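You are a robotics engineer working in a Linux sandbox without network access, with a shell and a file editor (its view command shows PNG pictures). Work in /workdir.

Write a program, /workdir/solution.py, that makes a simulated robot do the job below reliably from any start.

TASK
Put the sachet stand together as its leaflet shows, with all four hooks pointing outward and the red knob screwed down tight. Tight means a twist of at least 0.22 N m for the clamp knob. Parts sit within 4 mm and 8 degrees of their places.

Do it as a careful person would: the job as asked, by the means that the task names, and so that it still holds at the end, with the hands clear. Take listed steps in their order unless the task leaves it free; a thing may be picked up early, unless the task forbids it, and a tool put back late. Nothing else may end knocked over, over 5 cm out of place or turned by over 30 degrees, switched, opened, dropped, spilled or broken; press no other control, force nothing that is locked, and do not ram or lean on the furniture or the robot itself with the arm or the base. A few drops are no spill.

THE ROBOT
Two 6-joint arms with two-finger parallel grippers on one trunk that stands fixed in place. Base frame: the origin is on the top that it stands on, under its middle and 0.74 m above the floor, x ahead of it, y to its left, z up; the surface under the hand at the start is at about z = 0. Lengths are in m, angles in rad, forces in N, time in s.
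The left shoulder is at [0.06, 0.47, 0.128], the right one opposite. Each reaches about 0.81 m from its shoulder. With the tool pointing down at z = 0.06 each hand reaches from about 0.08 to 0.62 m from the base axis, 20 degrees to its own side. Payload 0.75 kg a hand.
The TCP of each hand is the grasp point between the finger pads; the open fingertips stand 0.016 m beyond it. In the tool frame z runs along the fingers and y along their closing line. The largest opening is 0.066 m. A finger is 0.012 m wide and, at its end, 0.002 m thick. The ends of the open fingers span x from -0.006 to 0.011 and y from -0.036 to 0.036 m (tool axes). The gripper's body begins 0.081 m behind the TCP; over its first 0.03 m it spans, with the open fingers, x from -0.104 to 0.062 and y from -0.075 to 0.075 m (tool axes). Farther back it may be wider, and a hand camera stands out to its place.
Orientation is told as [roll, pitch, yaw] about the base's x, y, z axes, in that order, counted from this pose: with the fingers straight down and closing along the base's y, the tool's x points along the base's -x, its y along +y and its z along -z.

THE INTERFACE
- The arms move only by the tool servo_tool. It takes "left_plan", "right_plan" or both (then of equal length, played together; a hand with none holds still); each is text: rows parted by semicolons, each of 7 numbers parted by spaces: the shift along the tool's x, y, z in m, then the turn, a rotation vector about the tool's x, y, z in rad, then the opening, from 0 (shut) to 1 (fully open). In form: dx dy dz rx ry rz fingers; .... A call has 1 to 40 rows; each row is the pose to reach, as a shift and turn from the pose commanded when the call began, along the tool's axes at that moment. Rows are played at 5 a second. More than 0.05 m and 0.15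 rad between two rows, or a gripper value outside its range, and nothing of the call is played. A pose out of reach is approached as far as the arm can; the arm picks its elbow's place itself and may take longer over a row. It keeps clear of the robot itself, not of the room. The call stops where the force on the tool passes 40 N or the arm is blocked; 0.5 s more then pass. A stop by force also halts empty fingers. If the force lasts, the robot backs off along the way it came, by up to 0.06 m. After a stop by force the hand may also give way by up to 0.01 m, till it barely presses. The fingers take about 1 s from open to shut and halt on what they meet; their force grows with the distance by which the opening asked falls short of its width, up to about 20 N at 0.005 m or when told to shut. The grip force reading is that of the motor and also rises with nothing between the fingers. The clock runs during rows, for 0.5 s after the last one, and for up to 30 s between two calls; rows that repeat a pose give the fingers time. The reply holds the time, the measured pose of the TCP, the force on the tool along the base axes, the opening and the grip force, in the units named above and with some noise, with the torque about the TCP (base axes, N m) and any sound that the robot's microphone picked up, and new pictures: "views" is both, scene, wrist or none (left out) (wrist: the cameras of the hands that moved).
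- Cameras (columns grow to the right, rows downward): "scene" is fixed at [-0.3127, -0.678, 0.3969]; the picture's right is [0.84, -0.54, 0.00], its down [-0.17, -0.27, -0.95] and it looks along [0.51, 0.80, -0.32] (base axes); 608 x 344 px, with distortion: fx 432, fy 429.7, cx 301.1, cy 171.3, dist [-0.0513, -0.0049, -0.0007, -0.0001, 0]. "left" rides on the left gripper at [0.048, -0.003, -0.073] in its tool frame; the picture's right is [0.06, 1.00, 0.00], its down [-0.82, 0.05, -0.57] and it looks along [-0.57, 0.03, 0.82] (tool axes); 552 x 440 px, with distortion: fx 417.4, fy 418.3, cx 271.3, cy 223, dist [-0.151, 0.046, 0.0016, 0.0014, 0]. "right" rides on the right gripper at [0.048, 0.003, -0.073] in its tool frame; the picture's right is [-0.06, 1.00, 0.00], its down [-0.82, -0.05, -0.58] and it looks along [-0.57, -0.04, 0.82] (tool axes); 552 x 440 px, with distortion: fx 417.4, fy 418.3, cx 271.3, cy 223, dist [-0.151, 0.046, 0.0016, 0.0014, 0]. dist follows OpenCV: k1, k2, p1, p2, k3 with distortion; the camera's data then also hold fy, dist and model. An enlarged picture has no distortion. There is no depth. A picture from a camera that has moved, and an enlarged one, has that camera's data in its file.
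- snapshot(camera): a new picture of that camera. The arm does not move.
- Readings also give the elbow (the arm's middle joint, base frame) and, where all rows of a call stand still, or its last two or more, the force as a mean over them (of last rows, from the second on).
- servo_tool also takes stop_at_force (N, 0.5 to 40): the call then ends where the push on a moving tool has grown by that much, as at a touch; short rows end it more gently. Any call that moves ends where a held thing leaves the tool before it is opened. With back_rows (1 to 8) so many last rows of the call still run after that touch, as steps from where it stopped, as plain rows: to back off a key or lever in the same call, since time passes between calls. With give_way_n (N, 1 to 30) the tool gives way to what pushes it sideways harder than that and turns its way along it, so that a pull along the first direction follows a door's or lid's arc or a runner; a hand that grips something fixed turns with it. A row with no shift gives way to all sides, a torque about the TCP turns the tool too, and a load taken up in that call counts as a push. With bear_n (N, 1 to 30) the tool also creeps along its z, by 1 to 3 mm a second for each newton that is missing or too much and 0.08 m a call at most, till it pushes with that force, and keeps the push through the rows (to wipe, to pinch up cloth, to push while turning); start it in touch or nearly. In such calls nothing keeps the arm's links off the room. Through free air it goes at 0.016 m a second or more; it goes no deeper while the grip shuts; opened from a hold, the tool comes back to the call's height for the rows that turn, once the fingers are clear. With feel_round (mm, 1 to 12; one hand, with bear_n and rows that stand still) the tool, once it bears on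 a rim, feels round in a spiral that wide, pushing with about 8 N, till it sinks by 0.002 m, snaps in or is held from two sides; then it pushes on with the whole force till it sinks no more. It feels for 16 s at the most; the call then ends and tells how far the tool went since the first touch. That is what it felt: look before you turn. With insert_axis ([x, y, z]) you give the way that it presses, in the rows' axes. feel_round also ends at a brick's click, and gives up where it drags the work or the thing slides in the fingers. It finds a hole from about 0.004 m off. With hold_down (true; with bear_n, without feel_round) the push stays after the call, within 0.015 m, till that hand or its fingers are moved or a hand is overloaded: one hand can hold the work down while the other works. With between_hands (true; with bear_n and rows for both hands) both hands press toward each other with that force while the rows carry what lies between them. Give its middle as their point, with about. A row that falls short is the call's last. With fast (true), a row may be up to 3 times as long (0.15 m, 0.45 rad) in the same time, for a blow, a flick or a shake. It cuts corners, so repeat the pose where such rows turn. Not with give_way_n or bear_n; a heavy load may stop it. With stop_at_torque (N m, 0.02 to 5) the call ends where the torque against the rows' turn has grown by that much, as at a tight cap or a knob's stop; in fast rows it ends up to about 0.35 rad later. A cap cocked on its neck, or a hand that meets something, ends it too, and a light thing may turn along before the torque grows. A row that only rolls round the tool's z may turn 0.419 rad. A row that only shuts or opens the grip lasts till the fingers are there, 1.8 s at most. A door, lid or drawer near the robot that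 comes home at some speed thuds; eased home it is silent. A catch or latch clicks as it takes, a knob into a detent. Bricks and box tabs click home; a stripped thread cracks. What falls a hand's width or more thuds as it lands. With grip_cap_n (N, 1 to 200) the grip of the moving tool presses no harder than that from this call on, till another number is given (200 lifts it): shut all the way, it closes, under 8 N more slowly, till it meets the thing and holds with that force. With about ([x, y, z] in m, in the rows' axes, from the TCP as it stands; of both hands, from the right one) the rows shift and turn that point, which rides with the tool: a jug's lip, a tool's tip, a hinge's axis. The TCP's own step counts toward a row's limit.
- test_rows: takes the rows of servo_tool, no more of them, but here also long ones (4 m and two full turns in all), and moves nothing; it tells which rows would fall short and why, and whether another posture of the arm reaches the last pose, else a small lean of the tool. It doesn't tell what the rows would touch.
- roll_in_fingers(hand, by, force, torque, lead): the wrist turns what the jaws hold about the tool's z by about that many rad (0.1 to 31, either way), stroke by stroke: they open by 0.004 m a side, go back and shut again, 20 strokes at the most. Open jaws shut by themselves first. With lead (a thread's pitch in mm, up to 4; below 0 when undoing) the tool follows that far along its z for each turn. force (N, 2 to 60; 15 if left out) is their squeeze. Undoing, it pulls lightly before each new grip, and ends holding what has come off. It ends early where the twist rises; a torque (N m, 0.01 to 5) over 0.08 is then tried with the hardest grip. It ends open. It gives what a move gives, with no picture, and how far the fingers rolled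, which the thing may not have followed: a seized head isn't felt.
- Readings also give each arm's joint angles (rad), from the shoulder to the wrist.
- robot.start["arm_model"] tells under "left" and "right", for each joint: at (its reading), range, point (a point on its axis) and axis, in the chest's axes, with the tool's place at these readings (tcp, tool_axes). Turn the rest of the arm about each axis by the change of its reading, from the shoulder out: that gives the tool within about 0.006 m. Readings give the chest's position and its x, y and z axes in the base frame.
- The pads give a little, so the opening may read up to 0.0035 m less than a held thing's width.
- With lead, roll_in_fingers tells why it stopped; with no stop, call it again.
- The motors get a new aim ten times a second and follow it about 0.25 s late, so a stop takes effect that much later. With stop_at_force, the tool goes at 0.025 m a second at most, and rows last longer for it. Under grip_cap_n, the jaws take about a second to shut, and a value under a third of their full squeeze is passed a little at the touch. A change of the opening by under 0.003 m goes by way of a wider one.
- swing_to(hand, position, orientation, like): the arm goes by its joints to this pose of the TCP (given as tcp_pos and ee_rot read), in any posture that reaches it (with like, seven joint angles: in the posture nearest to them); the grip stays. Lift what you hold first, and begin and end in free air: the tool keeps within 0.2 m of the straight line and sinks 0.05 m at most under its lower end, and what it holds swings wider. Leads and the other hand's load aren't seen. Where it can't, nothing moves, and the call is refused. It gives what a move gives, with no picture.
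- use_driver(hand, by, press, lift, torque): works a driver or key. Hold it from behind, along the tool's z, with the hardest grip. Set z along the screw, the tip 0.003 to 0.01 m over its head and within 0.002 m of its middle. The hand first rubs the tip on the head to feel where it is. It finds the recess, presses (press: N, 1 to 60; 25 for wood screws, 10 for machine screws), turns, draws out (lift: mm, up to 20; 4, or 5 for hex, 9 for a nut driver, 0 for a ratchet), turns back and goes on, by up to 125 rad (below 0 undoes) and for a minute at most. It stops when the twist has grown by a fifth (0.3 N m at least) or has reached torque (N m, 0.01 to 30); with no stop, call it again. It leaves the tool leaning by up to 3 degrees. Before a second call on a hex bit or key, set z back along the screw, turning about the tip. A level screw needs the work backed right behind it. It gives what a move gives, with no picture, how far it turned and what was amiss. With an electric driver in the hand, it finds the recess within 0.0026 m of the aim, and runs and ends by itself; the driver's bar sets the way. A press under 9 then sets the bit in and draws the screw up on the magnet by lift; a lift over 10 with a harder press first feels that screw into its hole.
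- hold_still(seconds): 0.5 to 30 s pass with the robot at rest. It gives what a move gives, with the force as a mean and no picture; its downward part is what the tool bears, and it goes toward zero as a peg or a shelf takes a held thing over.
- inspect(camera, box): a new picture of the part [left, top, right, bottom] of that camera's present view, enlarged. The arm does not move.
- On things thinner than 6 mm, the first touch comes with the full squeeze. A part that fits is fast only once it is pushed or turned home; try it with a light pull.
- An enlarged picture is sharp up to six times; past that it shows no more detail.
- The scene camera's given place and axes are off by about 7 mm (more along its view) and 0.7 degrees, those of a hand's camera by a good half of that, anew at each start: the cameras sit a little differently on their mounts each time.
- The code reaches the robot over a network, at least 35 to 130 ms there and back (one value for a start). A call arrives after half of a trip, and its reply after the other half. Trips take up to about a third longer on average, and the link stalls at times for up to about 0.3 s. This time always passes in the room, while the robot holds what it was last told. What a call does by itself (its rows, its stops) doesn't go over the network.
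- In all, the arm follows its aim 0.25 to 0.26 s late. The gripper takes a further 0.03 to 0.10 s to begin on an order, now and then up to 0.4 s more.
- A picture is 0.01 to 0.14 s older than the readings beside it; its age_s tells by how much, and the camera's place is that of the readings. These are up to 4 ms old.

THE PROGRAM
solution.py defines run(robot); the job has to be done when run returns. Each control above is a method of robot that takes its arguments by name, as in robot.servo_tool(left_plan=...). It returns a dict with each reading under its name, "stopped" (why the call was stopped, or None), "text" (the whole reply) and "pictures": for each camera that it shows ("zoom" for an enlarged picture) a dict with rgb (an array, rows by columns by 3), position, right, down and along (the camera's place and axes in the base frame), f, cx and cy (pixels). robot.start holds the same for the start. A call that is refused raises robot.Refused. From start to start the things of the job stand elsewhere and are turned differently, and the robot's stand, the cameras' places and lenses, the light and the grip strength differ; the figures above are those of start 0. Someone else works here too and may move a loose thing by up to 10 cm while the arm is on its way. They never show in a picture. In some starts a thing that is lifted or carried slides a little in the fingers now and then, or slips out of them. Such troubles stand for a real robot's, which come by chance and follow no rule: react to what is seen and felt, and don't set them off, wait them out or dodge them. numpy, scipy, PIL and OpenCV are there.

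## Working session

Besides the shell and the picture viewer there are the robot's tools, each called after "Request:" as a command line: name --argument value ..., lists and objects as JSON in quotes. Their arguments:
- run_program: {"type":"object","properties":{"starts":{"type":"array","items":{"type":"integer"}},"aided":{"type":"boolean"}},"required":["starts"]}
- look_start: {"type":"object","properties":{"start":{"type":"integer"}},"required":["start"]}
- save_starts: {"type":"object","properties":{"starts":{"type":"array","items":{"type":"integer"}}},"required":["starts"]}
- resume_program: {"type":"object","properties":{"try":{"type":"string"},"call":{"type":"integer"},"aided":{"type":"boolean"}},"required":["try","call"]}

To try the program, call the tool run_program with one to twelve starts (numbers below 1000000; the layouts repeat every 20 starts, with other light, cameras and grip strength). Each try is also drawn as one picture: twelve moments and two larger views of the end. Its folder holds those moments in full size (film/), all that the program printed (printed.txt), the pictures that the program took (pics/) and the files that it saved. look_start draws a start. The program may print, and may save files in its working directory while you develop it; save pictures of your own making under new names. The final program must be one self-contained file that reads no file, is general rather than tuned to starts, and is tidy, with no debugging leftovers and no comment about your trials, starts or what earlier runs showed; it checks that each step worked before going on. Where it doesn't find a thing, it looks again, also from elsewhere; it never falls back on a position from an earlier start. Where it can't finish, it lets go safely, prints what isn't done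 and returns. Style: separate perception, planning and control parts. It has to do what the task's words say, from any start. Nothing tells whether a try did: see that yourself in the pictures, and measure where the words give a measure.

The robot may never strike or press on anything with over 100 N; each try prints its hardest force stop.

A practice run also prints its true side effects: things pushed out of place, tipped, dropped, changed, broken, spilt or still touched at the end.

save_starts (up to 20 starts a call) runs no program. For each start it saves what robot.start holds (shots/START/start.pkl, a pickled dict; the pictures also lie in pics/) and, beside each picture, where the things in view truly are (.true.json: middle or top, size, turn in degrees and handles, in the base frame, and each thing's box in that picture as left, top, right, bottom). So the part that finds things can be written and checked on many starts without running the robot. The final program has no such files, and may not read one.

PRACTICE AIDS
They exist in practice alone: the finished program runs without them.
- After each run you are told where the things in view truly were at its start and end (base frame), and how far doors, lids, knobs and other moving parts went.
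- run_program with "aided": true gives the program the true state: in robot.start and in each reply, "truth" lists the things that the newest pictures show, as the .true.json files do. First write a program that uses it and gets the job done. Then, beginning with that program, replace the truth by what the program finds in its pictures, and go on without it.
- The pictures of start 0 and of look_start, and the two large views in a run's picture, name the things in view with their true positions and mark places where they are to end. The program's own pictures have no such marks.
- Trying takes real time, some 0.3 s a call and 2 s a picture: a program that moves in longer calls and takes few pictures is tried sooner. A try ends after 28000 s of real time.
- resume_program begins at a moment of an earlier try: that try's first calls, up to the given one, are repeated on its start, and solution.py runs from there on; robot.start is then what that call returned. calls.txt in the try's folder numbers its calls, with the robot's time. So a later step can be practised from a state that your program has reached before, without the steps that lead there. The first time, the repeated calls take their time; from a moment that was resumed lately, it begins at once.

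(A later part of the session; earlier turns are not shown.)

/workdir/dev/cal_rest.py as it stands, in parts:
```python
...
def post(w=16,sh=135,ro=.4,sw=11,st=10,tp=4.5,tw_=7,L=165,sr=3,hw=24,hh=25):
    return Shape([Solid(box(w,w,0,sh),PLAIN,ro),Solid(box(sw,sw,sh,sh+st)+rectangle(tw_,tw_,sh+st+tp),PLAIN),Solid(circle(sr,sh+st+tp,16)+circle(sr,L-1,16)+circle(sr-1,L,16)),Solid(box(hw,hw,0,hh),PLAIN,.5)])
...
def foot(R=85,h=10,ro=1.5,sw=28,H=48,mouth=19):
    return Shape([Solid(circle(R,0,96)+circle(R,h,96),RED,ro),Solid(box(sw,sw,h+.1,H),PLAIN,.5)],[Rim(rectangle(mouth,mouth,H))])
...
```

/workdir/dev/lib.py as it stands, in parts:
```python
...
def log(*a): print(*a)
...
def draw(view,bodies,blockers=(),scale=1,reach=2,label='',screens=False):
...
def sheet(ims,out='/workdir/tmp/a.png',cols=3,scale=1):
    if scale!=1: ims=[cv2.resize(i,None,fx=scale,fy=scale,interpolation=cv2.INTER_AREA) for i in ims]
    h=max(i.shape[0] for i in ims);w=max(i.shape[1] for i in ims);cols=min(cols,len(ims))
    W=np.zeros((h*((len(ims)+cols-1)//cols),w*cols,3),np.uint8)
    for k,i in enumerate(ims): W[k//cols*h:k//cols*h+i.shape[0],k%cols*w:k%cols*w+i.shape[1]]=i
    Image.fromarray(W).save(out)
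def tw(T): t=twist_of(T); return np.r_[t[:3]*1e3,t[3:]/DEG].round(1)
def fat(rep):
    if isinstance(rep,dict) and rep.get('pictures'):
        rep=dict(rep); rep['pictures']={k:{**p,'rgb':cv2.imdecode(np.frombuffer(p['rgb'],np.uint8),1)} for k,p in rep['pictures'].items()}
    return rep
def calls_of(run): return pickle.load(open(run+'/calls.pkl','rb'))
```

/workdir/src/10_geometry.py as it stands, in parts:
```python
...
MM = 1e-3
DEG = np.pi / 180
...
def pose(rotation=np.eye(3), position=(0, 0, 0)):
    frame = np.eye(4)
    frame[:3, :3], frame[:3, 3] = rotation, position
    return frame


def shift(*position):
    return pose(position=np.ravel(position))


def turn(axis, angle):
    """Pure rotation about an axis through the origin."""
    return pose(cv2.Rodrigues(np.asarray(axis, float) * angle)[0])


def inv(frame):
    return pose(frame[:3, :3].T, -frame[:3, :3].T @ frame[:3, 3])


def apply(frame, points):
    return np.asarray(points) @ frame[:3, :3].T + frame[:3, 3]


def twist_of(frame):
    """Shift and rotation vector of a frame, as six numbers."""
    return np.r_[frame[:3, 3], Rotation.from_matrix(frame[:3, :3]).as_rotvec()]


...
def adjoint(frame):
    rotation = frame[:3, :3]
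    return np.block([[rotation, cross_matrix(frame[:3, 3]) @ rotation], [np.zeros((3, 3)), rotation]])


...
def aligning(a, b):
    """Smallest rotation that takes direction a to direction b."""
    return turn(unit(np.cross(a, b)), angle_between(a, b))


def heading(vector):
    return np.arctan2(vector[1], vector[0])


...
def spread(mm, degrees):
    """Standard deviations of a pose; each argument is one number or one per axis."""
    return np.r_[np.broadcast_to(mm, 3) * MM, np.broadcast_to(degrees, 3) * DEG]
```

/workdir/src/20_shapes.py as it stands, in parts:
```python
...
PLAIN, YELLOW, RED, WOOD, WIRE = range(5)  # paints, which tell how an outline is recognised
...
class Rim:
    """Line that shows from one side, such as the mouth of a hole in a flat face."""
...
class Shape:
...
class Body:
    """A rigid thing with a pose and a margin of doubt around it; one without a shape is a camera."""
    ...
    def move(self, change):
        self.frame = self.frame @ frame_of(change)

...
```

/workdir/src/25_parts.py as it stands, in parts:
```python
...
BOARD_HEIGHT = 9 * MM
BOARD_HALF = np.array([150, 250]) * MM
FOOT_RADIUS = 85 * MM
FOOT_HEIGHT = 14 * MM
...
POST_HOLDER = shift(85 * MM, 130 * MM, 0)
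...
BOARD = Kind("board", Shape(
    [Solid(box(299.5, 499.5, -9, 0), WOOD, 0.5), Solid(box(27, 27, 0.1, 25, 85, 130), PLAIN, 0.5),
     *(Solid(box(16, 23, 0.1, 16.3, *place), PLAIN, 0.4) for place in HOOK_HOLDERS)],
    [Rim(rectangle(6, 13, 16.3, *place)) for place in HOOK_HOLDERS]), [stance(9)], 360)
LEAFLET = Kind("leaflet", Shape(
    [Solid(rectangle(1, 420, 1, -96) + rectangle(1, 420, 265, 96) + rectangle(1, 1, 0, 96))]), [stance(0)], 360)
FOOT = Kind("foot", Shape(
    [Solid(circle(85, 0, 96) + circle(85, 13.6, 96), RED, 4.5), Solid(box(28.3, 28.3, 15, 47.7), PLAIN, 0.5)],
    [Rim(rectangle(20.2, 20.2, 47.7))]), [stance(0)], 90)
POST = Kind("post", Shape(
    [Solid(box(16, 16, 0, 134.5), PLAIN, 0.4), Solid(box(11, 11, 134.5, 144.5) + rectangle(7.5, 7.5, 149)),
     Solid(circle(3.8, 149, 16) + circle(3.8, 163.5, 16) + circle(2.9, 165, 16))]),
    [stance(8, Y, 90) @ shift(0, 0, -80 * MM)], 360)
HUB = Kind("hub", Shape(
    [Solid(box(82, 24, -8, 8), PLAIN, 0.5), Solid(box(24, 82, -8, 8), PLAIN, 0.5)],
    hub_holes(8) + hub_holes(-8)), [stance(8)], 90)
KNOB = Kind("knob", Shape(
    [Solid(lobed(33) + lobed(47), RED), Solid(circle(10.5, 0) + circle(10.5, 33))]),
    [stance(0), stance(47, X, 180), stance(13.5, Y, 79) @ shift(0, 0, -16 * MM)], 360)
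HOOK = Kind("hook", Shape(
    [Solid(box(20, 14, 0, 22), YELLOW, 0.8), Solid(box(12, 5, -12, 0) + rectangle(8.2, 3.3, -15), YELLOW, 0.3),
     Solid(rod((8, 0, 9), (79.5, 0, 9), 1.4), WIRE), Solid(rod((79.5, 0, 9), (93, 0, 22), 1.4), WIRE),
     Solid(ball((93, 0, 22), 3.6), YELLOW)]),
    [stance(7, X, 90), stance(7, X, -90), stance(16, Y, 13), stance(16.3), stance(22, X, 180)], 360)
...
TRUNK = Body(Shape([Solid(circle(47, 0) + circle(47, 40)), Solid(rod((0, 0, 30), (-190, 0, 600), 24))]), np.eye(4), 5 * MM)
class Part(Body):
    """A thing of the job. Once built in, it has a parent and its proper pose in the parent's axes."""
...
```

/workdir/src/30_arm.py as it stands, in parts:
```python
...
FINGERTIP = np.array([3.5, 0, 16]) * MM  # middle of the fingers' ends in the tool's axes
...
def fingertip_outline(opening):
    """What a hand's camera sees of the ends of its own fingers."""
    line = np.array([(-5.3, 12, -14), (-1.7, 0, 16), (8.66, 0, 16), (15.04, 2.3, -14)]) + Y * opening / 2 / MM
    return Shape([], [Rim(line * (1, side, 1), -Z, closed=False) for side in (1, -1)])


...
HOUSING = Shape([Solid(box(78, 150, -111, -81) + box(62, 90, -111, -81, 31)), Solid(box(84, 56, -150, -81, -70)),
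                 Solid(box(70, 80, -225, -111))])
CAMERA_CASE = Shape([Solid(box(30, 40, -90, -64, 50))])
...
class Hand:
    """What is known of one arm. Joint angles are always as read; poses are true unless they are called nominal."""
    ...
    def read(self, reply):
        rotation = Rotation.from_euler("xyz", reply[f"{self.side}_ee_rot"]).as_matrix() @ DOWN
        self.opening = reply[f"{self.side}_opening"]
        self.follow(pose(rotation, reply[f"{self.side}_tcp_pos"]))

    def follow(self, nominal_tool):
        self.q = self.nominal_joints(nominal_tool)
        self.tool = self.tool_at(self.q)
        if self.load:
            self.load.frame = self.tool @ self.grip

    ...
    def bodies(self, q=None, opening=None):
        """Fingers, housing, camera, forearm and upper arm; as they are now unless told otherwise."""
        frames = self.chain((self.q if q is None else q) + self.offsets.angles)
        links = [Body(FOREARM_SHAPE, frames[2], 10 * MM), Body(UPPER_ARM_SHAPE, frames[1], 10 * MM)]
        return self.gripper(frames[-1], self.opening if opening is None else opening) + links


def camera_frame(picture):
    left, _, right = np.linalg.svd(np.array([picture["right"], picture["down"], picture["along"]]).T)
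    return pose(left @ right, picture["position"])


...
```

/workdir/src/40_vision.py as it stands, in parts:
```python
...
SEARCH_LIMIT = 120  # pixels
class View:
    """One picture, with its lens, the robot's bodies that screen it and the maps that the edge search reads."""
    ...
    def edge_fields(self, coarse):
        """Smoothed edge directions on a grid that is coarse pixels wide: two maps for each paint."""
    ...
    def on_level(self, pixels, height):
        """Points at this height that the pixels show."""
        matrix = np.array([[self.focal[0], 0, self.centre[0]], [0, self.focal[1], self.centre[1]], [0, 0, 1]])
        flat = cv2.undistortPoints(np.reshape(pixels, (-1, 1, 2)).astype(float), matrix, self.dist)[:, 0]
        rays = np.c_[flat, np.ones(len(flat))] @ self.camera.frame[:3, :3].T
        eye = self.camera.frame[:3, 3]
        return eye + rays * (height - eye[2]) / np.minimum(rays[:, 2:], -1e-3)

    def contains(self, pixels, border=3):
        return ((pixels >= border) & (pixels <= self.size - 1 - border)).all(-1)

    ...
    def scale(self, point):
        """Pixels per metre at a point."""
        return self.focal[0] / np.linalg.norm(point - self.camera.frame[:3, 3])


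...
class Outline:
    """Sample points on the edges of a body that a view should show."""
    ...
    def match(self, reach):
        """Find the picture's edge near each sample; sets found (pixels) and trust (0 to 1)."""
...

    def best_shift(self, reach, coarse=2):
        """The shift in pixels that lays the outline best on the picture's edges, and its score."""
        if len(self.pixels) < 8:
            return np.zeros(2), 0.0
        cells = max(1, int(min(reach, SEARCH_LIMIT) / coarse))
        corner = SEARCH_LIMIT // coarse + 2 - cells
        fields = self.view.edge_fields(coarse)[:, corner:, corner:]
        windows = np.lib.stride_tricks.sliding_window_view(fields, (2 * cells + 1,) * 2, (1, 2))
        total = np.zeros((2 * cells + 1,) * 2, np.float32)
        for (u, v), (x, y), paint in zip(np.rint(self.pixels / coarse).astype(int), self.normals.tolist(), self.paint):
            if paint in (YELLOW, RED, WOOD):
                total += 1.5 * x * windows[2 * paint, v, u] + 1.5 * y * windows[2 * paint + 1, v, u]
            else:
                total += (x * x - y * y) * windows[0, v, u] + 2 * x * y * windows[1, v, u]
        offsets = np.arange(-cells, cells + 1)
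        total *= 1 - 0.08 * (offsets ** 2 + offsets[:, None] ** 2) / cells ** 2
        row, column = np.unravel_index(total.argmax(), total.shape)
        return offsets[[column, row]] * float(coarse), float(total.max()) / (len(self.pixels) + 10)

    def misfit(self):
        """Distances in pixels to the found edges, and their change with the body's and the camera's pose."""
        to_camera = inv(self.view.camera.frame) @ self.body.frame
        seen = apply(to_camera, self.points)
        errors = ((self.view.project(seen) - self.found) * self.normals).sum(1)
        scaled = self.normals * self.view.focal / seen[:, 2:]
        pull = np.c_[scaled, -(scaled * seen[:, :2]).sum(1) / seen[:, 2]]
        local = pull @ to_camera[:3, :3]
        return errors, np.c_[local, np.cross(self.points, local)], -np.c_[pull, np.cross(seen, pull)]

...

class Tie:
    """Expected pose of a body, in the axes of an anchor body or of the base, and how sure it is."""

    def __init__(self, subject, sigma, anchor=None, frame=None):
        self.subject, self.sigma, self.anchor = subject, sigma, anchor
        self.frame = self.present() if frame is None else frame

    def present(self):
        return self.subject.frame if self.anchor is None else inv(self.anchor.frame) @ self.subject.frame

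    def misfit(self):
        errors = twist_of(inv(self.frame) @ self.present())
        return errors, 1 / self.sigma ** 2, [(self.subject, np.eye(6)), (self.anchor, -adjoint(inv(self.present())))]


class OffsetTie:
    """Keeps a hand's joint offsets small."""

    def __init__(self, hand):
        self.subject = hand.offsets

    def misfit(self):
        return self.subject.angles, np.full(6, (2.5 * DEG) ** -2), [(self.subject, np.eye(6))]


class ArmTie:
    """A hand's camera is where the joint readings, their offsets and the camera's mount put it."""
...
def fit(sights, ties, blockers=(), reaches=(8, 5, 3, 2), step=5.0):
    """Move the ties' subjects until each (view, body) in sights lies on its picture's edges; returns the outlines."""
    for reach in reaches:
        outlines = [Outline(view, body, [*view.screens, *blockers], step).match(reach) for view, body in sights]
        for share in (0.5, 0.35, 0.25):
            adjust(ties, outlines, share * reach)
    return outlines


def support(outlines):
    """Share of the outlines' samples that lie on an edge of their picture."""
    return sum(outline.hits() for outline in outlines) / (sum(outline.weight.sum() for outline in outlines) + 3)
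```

```bash
cd /workdir; python3 - <<'E'
import re
p='src/40_vision.py'; s=open(p).read()
# best_shift becomes a function of several outlines
a=s.index('    def best_shift'); b=s.index('    def misfit(self):\n        """Distances')
s=s[:a]+s[b:]
s=s.replace('''class Tie:''','''def best_shift(outlines, reach, coarse=2):
    """The shift in pixels that lays outlines best on the edges of their common picture, and its score."""
    pixels, normals, paints = (np.concatenate(column) for column in zip(*((o.pixels, o.normals, o.paint) for o in outlines)))
    if len(pixels) < 8:
        return np.zeros(2), 0.0
    cells = max(1, int(min(reach, SEARCH_LIMIT) / coarse))
    corner = SEARCH_LIMIT // coarse + 2 - cells
    fields = outlines[0].view.edge_fields(coarse)[:, corner:, corner:]
    windows = np.lib.stride_tricks.sliding_window_view(fields, (2 * cells + 1,) * 2, (1, 2))
    total = np.zeros((2 * cells + 1,) * 2, np.float32)
    for (u, v), (x, y), paint in zip(np.rint(pixels / coarse).astype(int), normals.tolist(), paints):
        if paint in (YELLOW, RED, WOOD):
            total += 1.5 * x * windows[2 * paint, v, u] + 1.5 * y * windows[2 * paint + 1, v, u]
        else:
            total += (x * x - y * y) * windows[0, v, u] + 2 * x * y * windows[1, v, u]
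    offsets = np.arange(-cells, cells + 1)
    total *= 1 - 0.08 * (offsets ** 2 + offsets[:, None] ** 2) / cells ** 2
    row, column = np.unravel_index(total.argmax(), total.shape)
    return offsets[[column, row]] * float(coarse), float(total.max()) / (len(pixels) + 10)


class Tie:''',1)
a=s.index('class Tie:'); b=s.index('class OffsetTie')
s=s[:a]+'''class Tie:
    """Expected pose of a body in the axes of an anchor body or of the base, and how sure it is at a pivot on the body."""

    def __init__(self, subject, sigma, anchor=None, frame=None, pivot=np.zeros(3)):
        self.subject, self.sigma, self.anchor = subject, sigma, anchor
        self.frame = self.present() if frame is None else frame
        self.axes = adjoint(pose(self.frame[:3, :3]) @ shift(-pivot))

    def present(self):
        return self.subject.frame if self.anchor is None else inv(self.anchor.frame) @ self.subject.frame

    def misfit(self):
        slopes = [(self.subject, self.axes), (self.anchor, -self.axes @ adjoint(inv(self.present())))]
        return self.axes @ twist_of(inv(self.frame) @ self.present()), 1 / self.sigma ** 2, slopes


'''+s[b:]
s=s.replace('''    def contains(self''','''    def outline(self, body, blockers=(), step=5.0):
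        return Outline(self, body, [*self.screens, *blockers], step)

    def contains(self''')
s=s.replace("outlines = [Outline(view, body, [*view.screens, *blockers], step).match(reach) for view, body in sights]","outlines = [view.outline(body, blockers, step).match(reach) for view, body in sights]")
open(p,'w').write(s)
E
cat > src/35_world.py <<'E'


class World:
    """What is known of the hands and of the things on the table."""

    def __init__(self, start):
        self.hands = [Hand(side, start) for side in ("left", "right")]
        self.parts = [Part(kind) for kind in (BOARD, LEAFLET, FOOT, POST, HUB, KNOB, HOOK, HOOK, HOOK, HOOK)]
        self.board, self.leaflet, self.foot, self.post, self.hub, self.knob, *self.hooks = self.parts

    def other(self, hand):
        return self.hands[hand is self.hands[0]]

    def things(self, *without):
        return [TRUNK] + [part for part in self.parts if part.frame is not None and part not in without]

    def level(self, point):
        """Height of the surface under a point."""
        if self.board.frame is None or (np.abs(apply(inv(self.board.frame), point)[:2]) > BOARD_HALF).any():
            return 0.0
        on_foot = self.foot.frame is not None and np.hypot(*(point - self.foot.frame[:3, 3])[:2]) < FOOT_RADIUS
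        return BOARD_HEIGHT + on_foot * FOOT_HEIGHT
E
cat > src/45_eyes.py <<'E'
# ======================================================================================
# Perception: calibrating the cameras and finding the things
# ======================================================================================

FLAT = spread((30, 30, 0.2), (0.1, 0.1, 10))
RESTING = spread((20, 20, 1.5), (5, 5, 20))


def grid(xs, ys, step):
    return [np.array([x, y, 0]) for x in np.arange(*xs, step) for y in np.arange(*ys, step)]


def slide(view, body, reach, blockers=(), step=5.0, coarse=2):
    """Shift a body on its level, by up to reach in m, to where a view shows it best; returns the score."""
    outline = view.outline(body, blockers, step)
    if len(outline.points) < 8:
        return 0.0
    middle = apply(body.frame, outline.points.mean(0))
    pixels, score = best_shift([outline], reach * view.scale(middle), coarse)
    body.frame = shift(view.on_level(view.pixels(middle) + pixels, middle[2])[0] - middle) @ body.frame
    return score


def aim_camera(view, bodies, reach):
    """Turn a camera, by up to reach in pixels, to where its picture shows the bodies best."""
    start, tries = view.camera.frame, []
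    for roll in np.array([-3, 0, 3]) * DEG:
        view.camera.frame = start @ turn(Z, roll)
        pixels, score = best_shift([view.outline(body, bodies, 7) for body in bodies], reach, 4)
        tries.append((score, view.camera.frame @ aligning(np.r_[pixels / view.focal, 1], Z)))
    view.camera.frame = max(tries, key=lambda found: found[0])[1]


class Calibration:
    """Pictures of the board, from which the joints' offsets and the cameras' true places are worked out."""

    def __init__(self, world, scene_camera):
        self.world = world
        self.views, self.finger_sights = [], []
        self.ties = [Tie(scene_camera, spread(8, 0.7))]
        for hand in world.hands:
            self.ties += [OffsetTie(hand), Tie(hand.mount, spread(4, 0.4))]

    def add_fingers(self, hand, picture):
        """A camera's mount shows in where it sees its own fingertips."""
        view, tips = View(picture, hand.mount), Body(fingertip_outline(hand.opening), np.eye(4))
        tie, tries = Tie(hand.mount, spread(4, 0.4)), []
        for depth in np.arange(-14, 15, 4) * MM:
            hand.mount.frame = tie.frame @ shift(depth * Z)
            pixels, score = best_shift([view.outline(tips, step=3)], 40)
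            tries.append((score, hand.mount.frame @ shift(*-pixels / view.scale(FINGERTIP), 0)))
        hand.mount.frame = max(tries, key=lambda found: found[0])[1]
        outlines = fit([(view, tips)], [tie], step=3)
        log("fingers", hand.side, round(support(outlines), 2), tw(inv(tie.frame) @ hand.mount.frame))  #D
        self.finger_sights.append((view, tips))

    def landmarks(self):
        world = self.world
        return [part for part in (world.board, world.foot, world.post) if part.frame is not None]

    def add(self, view, hand=None):
        """Lay a view on the landmarks, and keep it if it shows them."""
        landmarks, blockers, start = self.landmarks(), self.world.things(), view.camera.frame
        if hand:
            tie = Tie(view.camera, spread(15, 4))
            aim_camera(view, landmarks, 70)
            outlines = fit([(view, body) for body in landmarks], [tie], blockers, (16, 10, 6, 4, 2))
            log("view", hand.side, round(support(outlines), 2), tw(inv(start) @ view.camera.frame))  #D
            if support(outlines) < 0.45:
                view.camera.frame = start
                return False
            self.ties.append(ArmTie(view.camera, hand, spread(0.6, 0.08)))
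        self.views.append(view)
        self.solve()
        return True

    def solve(self):
        landmarks = self.landmarks()
        ties = self.ties + [Tie(part, FLAT) for part in landmarks]
        sights = [(view, part) for view in self.views for part in landmarks]
        fit(sights + self.finger_sights, ties, self.world.things(), (3, 2, 2))
E
cat > dev/t_survey.py <<'E'
exec(open('/workdir/dev/lib.py').read())
def truth_of(r): return r.get('truth',[])
s=sys.argv[1]; USECAM=len(sys.argv)>2
c=calls_of('runs/010_start'+s); st=fat(c[0][2]); w=World(st)
sc=Body(None,camera_frame(st['pictures']['scene'])); cal=Calibration(w,sc)
for h in w.hands: cal.add_fingers(h,st['pictures'][h.side])
def mk(name,pic):
    hand=next((h for h in w.hands if h.side==name),None)
    screens=[b for h in w.hands for b in h.bodies() if h is not hand or b.shape not in (HOUSING,CAMERA_CASE)]
    return View(pic,Body(None,hand.tool@hand.mount.frame) if hand else sc,screens),hand
for n,k,r in c[1:]:
    if n!='snapshot':
        for h in w.hands: h.read(r)
v,_=mk('scene',fat(c[-1][2])['pictures']['scene'])
t=time.time()
def best(part,seeds,reach,**k):
    res=[]
    for f in seeds:
        part.frame=f; res.append((slide(v,part,reach,w.things(),**k),part.frame))
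    res.sort(key=lambda x:-x[0]); out=[]
    for sc_,f in res[:4]:
        part.frame=f; o=fit([(v,part)],[Tie(part,spread((30,30,8),(.7,.7,5)))],w.things()); out.append((support(o),sc_,part.frame))
    out.sort(key=lambda x:-x[0]); log(part.kind.name,[(round(a,2),round(b,2)) for a,b,_ in out],tw(out[0][2])); f=out[0][2]
    part.frame=shift(*f[:2,3],seeds[0][2,3])@turn(Z,heading(f[:,0]))
best(w.foot,[shift(p+Z*BOARD_HEIGHT) for p in grid((.1,.45),(-.2,.21),.05)],.04)
best(w.board,[shift(p+Z*BOARD_HEIGHT) for p in grid((.15,.45),(-.15,.16),.05)],.04,step=7)
best(w.leaflet,[shift(w.board.frame[:3,3]*(1,1,0)+p) for p in grid((.24,.34),(-.06,.07),.04)],.03,step=7)
w.post.frame=w.board.frame@POST_HOLDER
cal.add(v)
log(time.time()-t)
views=[v]
for n,k,r in c[1:-1]:
    if n!='snapshot':
        for h in w.hands: h.read(r)
    else:
        pic=fat(r)['pictures'][k['camera']]
        if USECAM:
            h=w.hands[k['camera']=='right']; h.follow(camera_frame(pic)@inv(h.nominal_mount))
        v,h=mk(k['camera'],pic); cal.add(v,h); views.append(v)
log(time.time()-t)
res=np.array([t.misfit()[0] for t in cal.ties if isinstance(t,ArmTie)]); log('resid',(res.std(0)*np.r_[1e3,1e3,1e3,57,57,57]))
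for h in w.hands: log(h.side,h.offsets.angles/DEG,tw(inv(h.nominal_mount)@h.mount.frame))
T={t['name']:t for t in c[-2][2]['truth']+st['truth']} if 'truth' in c[-2][2] else {t['name']:t for t in st['truth']}
for p,nm in((w.board,'stand kit board'),(w.foot,'stand foot'),(w.post,'square post'),(w.leaflet,'stand leaflet')):
    if nm in T: log(nm,(p.frame[:2,3]-T[nm]['centre'][:2])*1e3,round(heading(p.frame[:,0])/DEG-T[nm]['yaw']-90,1))
sheet([draw(v,w.things(),w.things(),screens=True) for v in views],cols=4,scale=.75)
E
python3 dev/t_survey.py 5; python3 dev/t_survey.py 5 cam | tail -7
```

```text
fingers left 0.19 [ 0.8  1.6  1.4  0.  -0.  -0. ]
fingers right 0.14 [ 0.7 -2.  -1.2  0.   0.  -0. ]
foot [(np.float64(0.87), 0.5), (np.float64(0.87), 0.7), (np.float64(0.87), 0.62), (np.float64(0.87), 0.61)] [212.6 -60.2  12.6   0.1   0.1   0.1]
board [(np.float64(0.76), 0.67), (np.float64(0.76), 0.54), (np.float64(0.48), 0.53), (np.float64(0.43), 0.51)] [262.1 -59.5  12.7  -0.5   0.3  -0.3]
leaflet [(np.float64(0.76), 0.42), (np.float64(0.76), 0.5), (np.float64(0.7), 0.44), (np.float64(0.69), 0.42)] [533.1 -39.6  -2.   -0.2  -0.3  -3.5]
1.5021860599517822
view left 0.87 [ -4.1  -4.6 -12.9   0.8  -0.3  -2.3]
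view left 0.88 [ 1.1 -5.9 -1.8  0.3  0.3  0.1]
view left 0.82 [ 1.1 -2.1 -0.5  0.   0.2  0.4]
view left 0.89 [ 3.1 -1.7 -0.3 -0.2 -0.2 -0.2]
view left 0.63 [ 0.1  0.3 -0.3 -0.2 -0.1 -0.3]
view right 0.8 [ 4.8 -0.8 -8.3 -2.2  0.3 -0.6]
view right 0.85 [-4.1 -3.2  0.4  0.9 -0.4  0.2]
view right 0.9 [ 1.9 -3.   2.1  0.  -0.1 -0.3]
view right 0.97 [ 2.4 -0.9 -1.  -0.3 -0.4  0.1]
view right 0.86 [-8.5  3.3 -1.8  0.3  1.2  0.6]
9.860646724700928
resid [0.165 0.125 0.197 0.021 0.017 0.02 ]
left [-1.337 -0.71   0.404  1.055  1.737  0.961] [ 1.9  1.1 -5.9 -0.1 -0.1 -0.2]
right [ 0.431  0.095 -0.311  1.304 -2.018 -0.531] [ 0.3 -1.6 -8.1  0.3 -0.2 -0.3]
stand kit board [2.837 5.564] 0.6
stand foot [2.687 3.956] 0.1
square post [0.517 6.278] -1.7
stand leaflet [  7.142 -16.644] -3.5
resid [0.215 0.158 0.218 0.025 0.026 0.027]
left [-1.461 -0.572  0.199  1.143  1.851  0.85 ] [ 1.8  0.8 -5.7 -0.2 -0.1 -0.3]
right [ 0.46   0.077 -0.187  1.271 -2.017 -0.577] [ 0.3 -0.8 -8.4  0.2 -0.2 -0.2]
stand kit board [3.816 5.138] 0.6
stand foot [3.674 3.497] -0.7
square post [1.404 5.961] -1.5
stand leaflet [  7.142 -16.644] -3.5
```

```bash
cd /workdir; cp tmp/a.png tmp/b.png; cat > tmp/v.py <<'E'
exec(open('/workdir/dev/lib.py').read())
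c=calls_of('runs/010_start5'); st=fat(c[0][2]); w=World(st)
cal=Calibration(w,Body(None,np.eye(4)))
for h in w.hands: cal.add_fingers(h,st['pictures'][h.side])
sheet([draw(v,[b],scale=1.5) for v,b in cal.finger_sights])
E
python3 tmp/v.py; cat dev/cal_finger.py | head -40
```

```text
fingers left 0.19 [ 0.8  1.6  1.4  0.  -0.  -0. ]
fingers right 0.14 [ 0.7 -2.  -1.2  0.   0.  -0. ]
exec(open('/workdir/dev/cal.py').read())
import inspect
def tips(x0=-3.1,x1=6.5,t=2,a=11,ao=5,b=11,d=2.3,e=12,y0=0,x0o=-3.1,op=66.1):
    S=[]
    for s in(-1,1):
        P=[(x,s*(y+op/2),z) for x,y,z in [(x1,y0,16),(x0,y0,16),(x1,t,16),(x0o,t,16),(x1+b,d,-14),(x0-a,d,-14),(x1+b,e,-14),(x0-ao,e,-14)]]
        S.append(Solid(P))
    sh=Shape(S)
    keep=(sh.points[sh.tail][:,2]>0)|(sh.points[sh.head][:,2]>0)
    for k in 'tail head left right crease paint rounding owner'.split(): setattr(sh,k,getattr(sh,k)[keep])
    return sh
def fingers_of(v,margin=0): return Body(Shape([Solid(box(1,1,-500,-499))]),np.eye(4))
P={k:v.default for k,v in inspect.signature(tips).parameters.items()}
V=[]
for k in range(20):
    s=pickle.load(open(f'shots/{k}/start.pkl','rb'))
    for side in('left','right'):
        p=s['pictures'][side]; M=inv(readpose(s,side))@campose(p); v=View(p,Body(None,M)); v.cam0=M; V.append(v)
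b=Body(tips(**P),np.eye(4))
for v in V:
    best=(-1,None)
    for dz in np.arange(-14,15,2)*MM:
        v.camera.frame=v.cam0@shift(0,0,dz); o=Outline(v,b,(),5); s,sc=o.best_shift(40,2)
        if sc>best[0]: best=(sc,v.camera.frame@shift(*(-s/v.focal*(.1-dz)),0))
    v.camera.frame=best[1]
    sup=fit([(v,b)],[Tie(v.camera,spread(5,.4),frame=v.cam0)],(),(6,4,3,2))
    v.sup=sup[0]; v.sc=best[0]

def cal(P,free,reaches):
    for reach in reaches:
        def pts(P): return tips(**P).points
        S=tips(**P); b=Body(S,np.eye(4)); n=len(free); m=len(V)
        dS=[(pts({**P,k:P[k]+.01})-S.points)/.01 for k in free]
        J=[];r=[];w=[];x=np.zeros(n+6*m)
        for i,v in enumerate(V):
            o=Outline(v,b,(),5).match(reach); e,Jb,Jc=o.misfit(); j=np.zeros((len(e),n+6*m)); j[:,n+6*i:n+6*i+6]=Jc
            for k in range(n): j[:,k]=(Jb[:,:3]*(dS[k][S.tail[o.edge]]*(1-o.share)+dS[k][S.head[o.edge]]*o.share)).sum(1)
            J.append(j);r.append(e);w.append(o.trust*(o.weight==1))
        J=np.vstack(J);r=np.concatenate(r);w0=np.concatenate(w)
        pr=np.r_[np.full(n,.05),np.tile(1/spread((2.5,2.5,5),.4)**2,m)]; x0=np.r_[np.zeros(n),np.concatenate([twist_of(inv(v.cam0)@v.camera.frame) for v in V])]
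```

View /workdir/tmp/a.png

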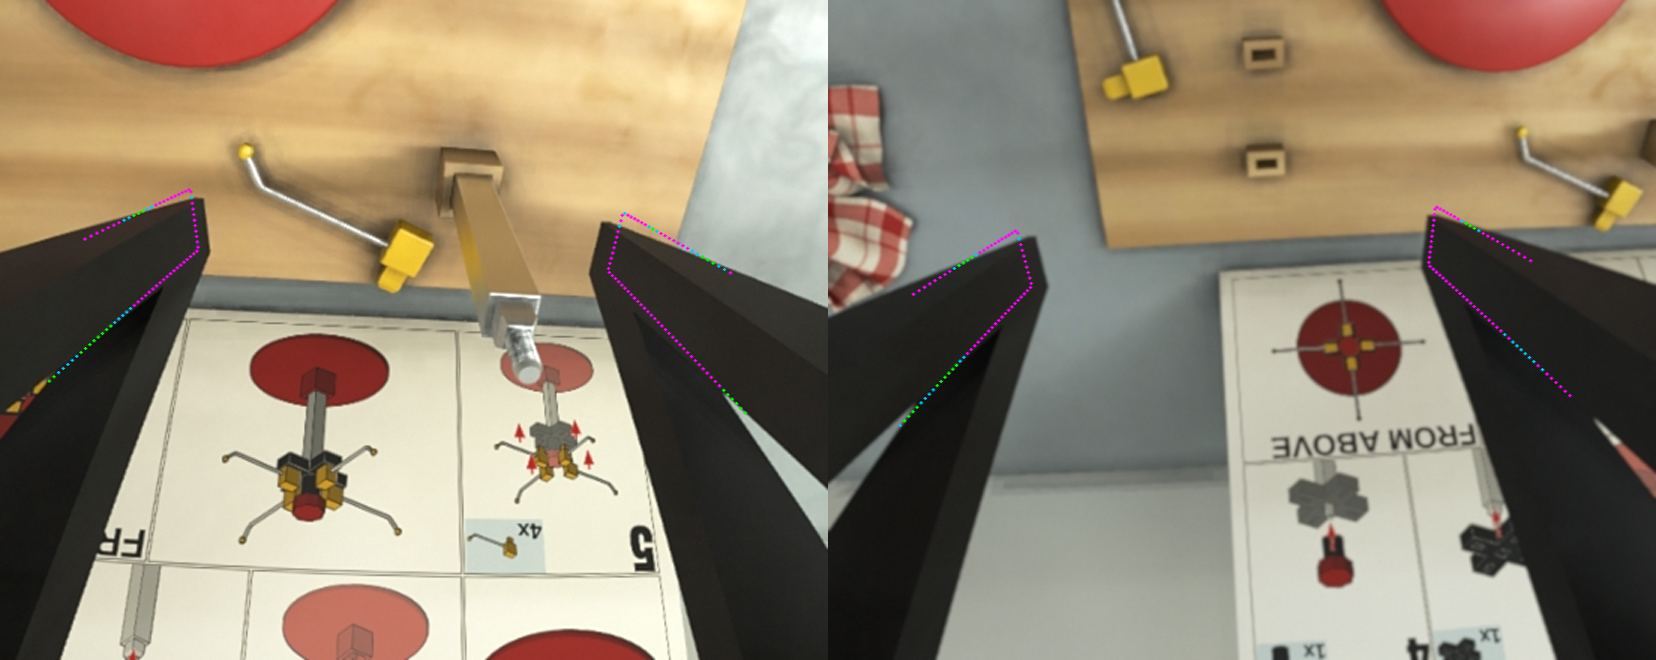

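View /workdir/tmp/b.png

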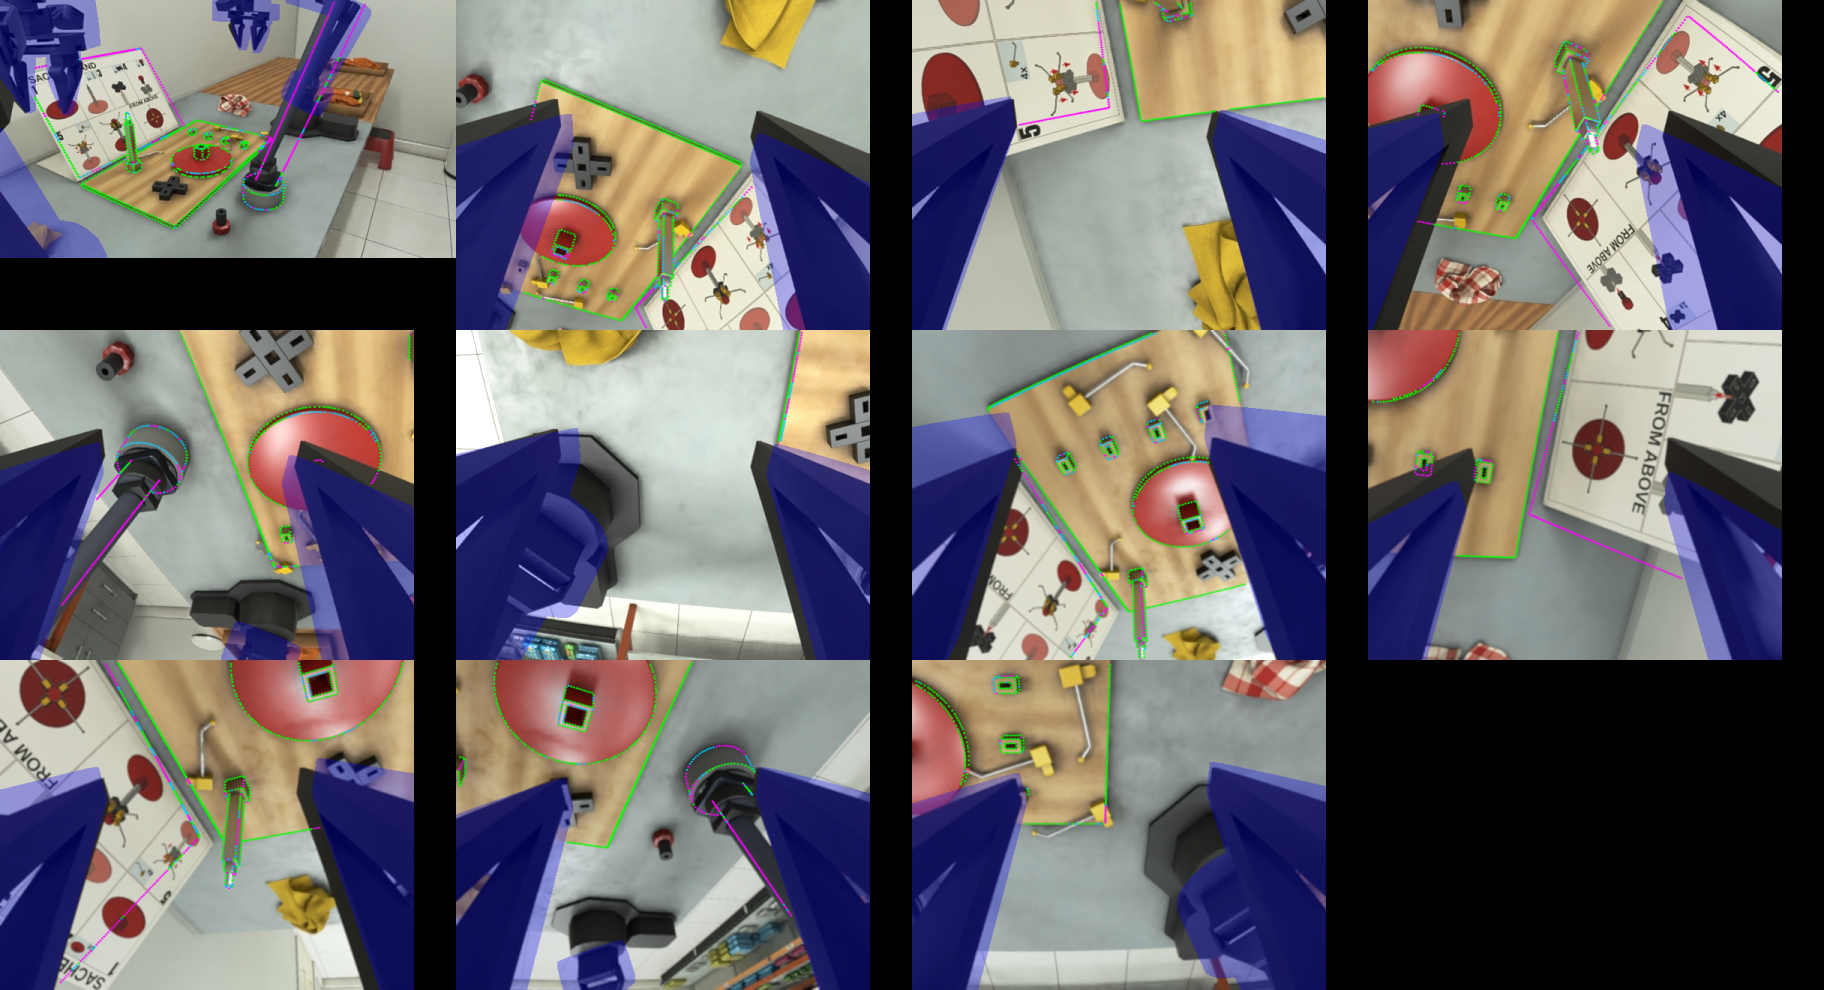

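```bash
cd /workdir; tail -14 dev/cal_finger.py; cat > dev/cal_finger2.py <<'E'
exec(open('/workdir/dev/lib.py').read())
P=np.array([(-7,12,-14),(-1.7,0,16),(8.66,0,16),(19.6,2.3,-14)],float)
def shape(P,op=66.1):
    line=P+Y*op/2
    return Shape([], [Rim(line * (1, side, 1), -Z, closed=False) for side in (1, -1)])
V=[]
for k in range(20):
    s=pickle.load(open(f'shots/{k}/start.pkl','rb'))
    for side in('left','right'):
        h=Hand(side,s); v=View(s['pictures'][side],h.mount); v.cam0=h.nominal_mount; V.append(v)
def register(b):
  for v in V:
    tries=[]
    for depth in np.arange(-14, 15, 4) * MM:
        v.camera.frame = v.cam0 @ shift(depth * Z)
        pixels, score = best_shift([v.outline(b, step=3)], 40)
        tries.append((score, v.camera.frame @ shift(*-pixels / v.scale(FINGERTIP), 0)))
    v.camera.frame=max(tries,key=lambda f:f[0])[1]
    v.sup=support(fit([(v,b)],[Tie(v.camera,spread(4,.4),frame=v.cam0)],step=3))
  print(np.array([v.sup for v in V]).round(2))
free=[(0,0),(1,0),(1,1),(2,0),(3,0),(3,1)]
for rnd in range(2):
  register(Body(shape(P),np.eye(4)))
  for reach in (8,6,4,3,2,2):
    S=shape(P); b=Body(S,np.eye(4)); n=len(free); m=len(V); dS=[]
    for f in free:
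        Q=P.copy(); Q[f]+=.01; dS.append((shape(Q).points-S.points)/.01)
    J=[];r=[];w=[]
    for i,v in enumerate(V):
        o=v.outline(b,step=3).match(reach); e,Jb,Jc=o.misfit(); j=np.zeros((len(e),n+6*m)); j[:,n+6*i:n+6*i+6]=Jc
        for k in range(n): j[:,k]=(Jb[:,:3]*(dS[k][S.tail[o.edge]]*(1-o.share)+dS[k][S.head[o.edge]]*o.share)).sum(1)
        J.append(j);r.append(e);w.append(o.trust/(1+(e/(.4*reach))**2)**2)
    J=np.vstack(J);r=np.concatenate(r);w=np.concatenate(w)
    pr=np.r_[np.full(n,1e-3),np.tile(1/spread((2.5,2.5,5),.35)**2,m)]; x0=np.r_[np.zeros(n),np.concatenate([twist_of(inv(v.cam0)@v.camera.frame) for v in V])]
    x=np.linalg.solve(J.T@(J*w[:,None])+np.diag(pr),-J.T@(r*w)-pr*x0)
    for f,d in zip(free,x): P[f]+=d
    for i,v in enumerate(V): v.camera.move(x[n+6*i:n+6*i+6])
  print(P.tolist(),np.median(np.abs(r)))
E_=np.array([tw(inv(v.cam0)@v.camera.frame) for v in V]); print(E_.mean(0),E_.std(0))
register(Body(shape(P),np.eye(4)))
sheet([draw(v,[Body(shape(P),np.eye(4))]) for v in V[10:14]],cols=4)
E
python3 dev/cal_finger2.py
```

```text
        for it in range(6):
            e=r+J@x; w=w0/(1+(e/(.35*reach))**2)**2
            x=-np.linalg.solve(J.T@(J*w[:,None])+np.diag(pr),J.T@(w*r)+pr*x0)
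        for k,f in enumerate(free): P[f]+=x[k]
        for i,v in enumerate(V): v.camera.frame=v.camera.frame@frame_of(x[n+6*i:n+6*i+6])
    print({k:round(float(v),2) for k,v in P.items()},np.sqrt((w*e*e).sum()/w.sum()))
cal(P,['x0','x1','t','ao','b','x0o'],(12,10,8,6,4,3,3,2,2,2)); b=Body(tips(**P),np.eye(4))
print(np.round([v.sup for v in V],2)); print(np.round([v.sc for v in V],2))
E_=np.array([tw(inv(v.cam0)@v.camera.frame) for v in V]); print(E_.mean(0),E_.std(0)); print(E_[:8])
ims=[]
for v in V[:6]:
    im=draw(v,[b],(),2); ims.append(np.hstack([im[160:520,0:300],im[160:520,-400:-100]]))
sheet(ims,'tmp/a.png',2)
pickle.dump((P,[(v.cam0,v.camera.frame) for v in V]),open('tmp/fing.pkl','wb'))
[0.3  0.25 0.31 0.27 0.38 0.37 0.28 0.32 0.34 0.33 0.32 0.39 0.25 0.34 0.26 0.28 0.26 0.28 0.33 0.36 0.34 0.33 0.34 0.33 0.4  0.31 0.31 0.35 0.26 0.35 0.31 0.32 0.31 0.32 0.25 0.39 0.19
 0.31 0.3  0.34]
[[-7.629020784784106, 12.0, -14.0], [-2.9374956701562844, -0.007829360918482428, 16.0], [8.588692136931563, 0.0, 16.0], [15.520515175665164, 10.076752599418676, -14.0]] 0.2327380329370623
[0.58 0.57 0.57 0.53 0.59 0.5  0.51 0.57 0.58 0.59 0.58 0.58 0.58 0.6  0.57 0.58 0.6  0.54 0.59 0.51 0.55 0.51 0.58 0.56 0.57 0.51 0.58 0.6  0.58 0.62 0.6  0.54 0.59 0.58 0.56 0.58 0.5
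 0.51 0.59 0.6 ]
[[-7.502885792441252, 12.0, -14.0], [-3.0518324205706118, -0.005808748002928948, 16.0], [8.640138927187591, 0.0, 16.0], [15.393459435372328, 10.739271502748753, -14.0]] 0.17801587283611942
[-0.19   0.102 -0.223 -0.01   0.002 -0.07 ] [2.384 2.09  4.458 0.24  0.151 0.277]
[0.58 0.56 0.59 0.52 0.6  0.5  0.5  0.58 0.58 0.59 0.59 0.54 0.58 0.6  0.57 0.58 0.6  0.55 0.59 0.51 0.57 0.51 0.57 0.57 0.59 0.52 0.58 0.59 0.59 0.61 0.58 0.55 0.6  0.59 0.57 0.59 0.52
 0.51 0.59 0.61]
```

```bash
cd /workdir; cat >> dev/cal_finger2.py <<'E'
sheet([draw(v,[Body(shape(P),np.eye(4))],scale=2)[120:720] for v in V[10:12]],cols=1)
E
python3 dev/cal_finger2.py >/dev/null; python3 -c "
import pickle;print(pickle.load(open('/workdir/tmp/fing.pkl','rb'))[0])"
```

```text
{'x0': np.float64(-0.3011810268236526), 'x1': np.float64(8.658199886770056), 't': np.float64(-0.0953119103702133), 'a': 11, 'ao': np.float64(5.0), 'b': np.float64(6.3821901844797075), 'd': 2.3, 'e': 12, 'y0': 0, 'x0o': np.float64(-1.696125137879869), 'op': 66.1}
```

View /workdir/tmp/a.png

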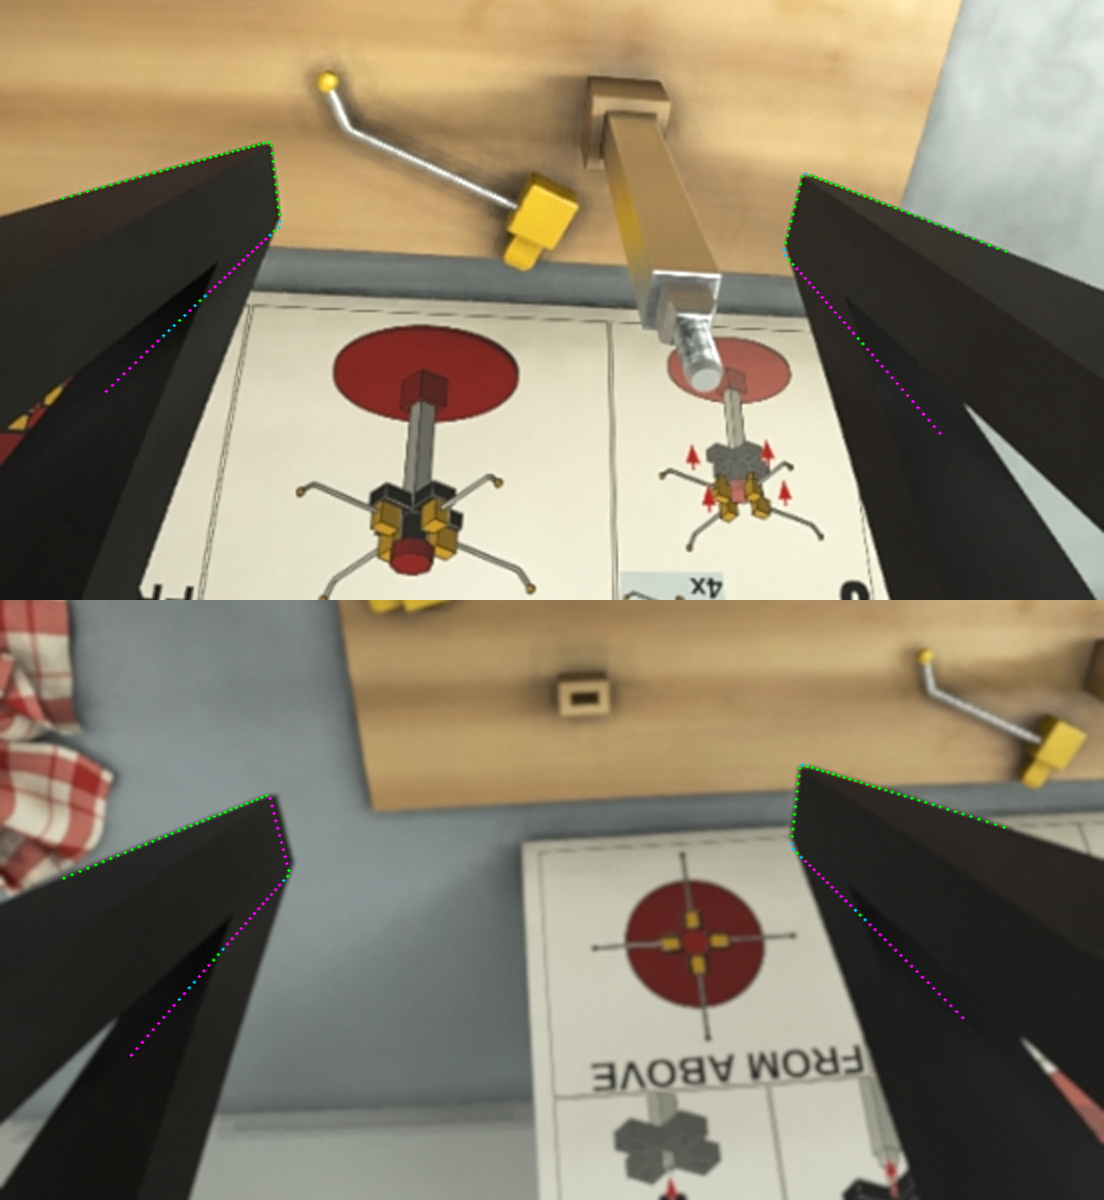

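```bash
cd /workdir; sed -i 's/^P=np.array.*/P=np.array([(-12,2.3,-14),(-1.7,0,16),(8.66,0,16),(15.04,12,-14)],float)/; s/^free=.*/free=[(0,0),(1,0),(2,0),(3,0)]/' dev/cal_finger2.py;  python3 dev/cal_finger2.py
```

```text
[0.88 0.88 0.88 0.97 0.95 0.96 0.82 0.91 0.89 0.9  0.93 0.9  0.92 0.96 0.88 0.94 0.86 0.8  0.89 0.92 0.87 0.93 0.9  0.88 0.94 0.91 0.94 0.94 0.9  0.93 0.94 0.87 0.96 0.89 0.89 0.87 0.96
 0.93 0.91 0.9 ]
[[-11.158936125662834, 2.3, -14.0], [-1.7180310422734608, 0.0, 16.0], [8.686615629812506, 0.0, 16.0], [15.066293763427996, 12.0, -14.0]] 0.06617102399469388
[0.95 0.96 0.97 0.96 0.96 0.96 0.96 0.93 0.96 0.97 0.97 0.97 0.97 0.97 0.96 0.98 0.95 0.93 0.97 0.97 0.95 0.97 0.97 0.96 0.95 0.96 0.97 0.97 0.97 0.97 0.97 0.97 0.97 0.97 0.97 0.94 0.97
 0.97 0.97 0.96]
[[-11.158982890099537, 2.3, -14.0], [-1.7181037511091548, 0.0, 16.0], [8.686555153606351, 0.0, 16.0], [15.066249881275061, 12.0, -14.0]] 0.06645843386649614
[-0.13   0.148 -0.602 -0.005  0.003 -0.038] [2.361 2.09  4.97  0.241 0.322 0.264]
[0.95 0.96 0.97 0.96 0.96 0.96 0.96 0.93 0.96 0.97 0.97 0.97 0.97 0.97 0.96 0.98 0.95 0.93 0.97 0.97 0.95 0.97 0.97 0.96 0.95 0.96 0.97 0.97 0.97 0.97 0.97 0.97 0.97 0.97 0.97 0.94 0.97
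 0.97 0.97 0.96]
```

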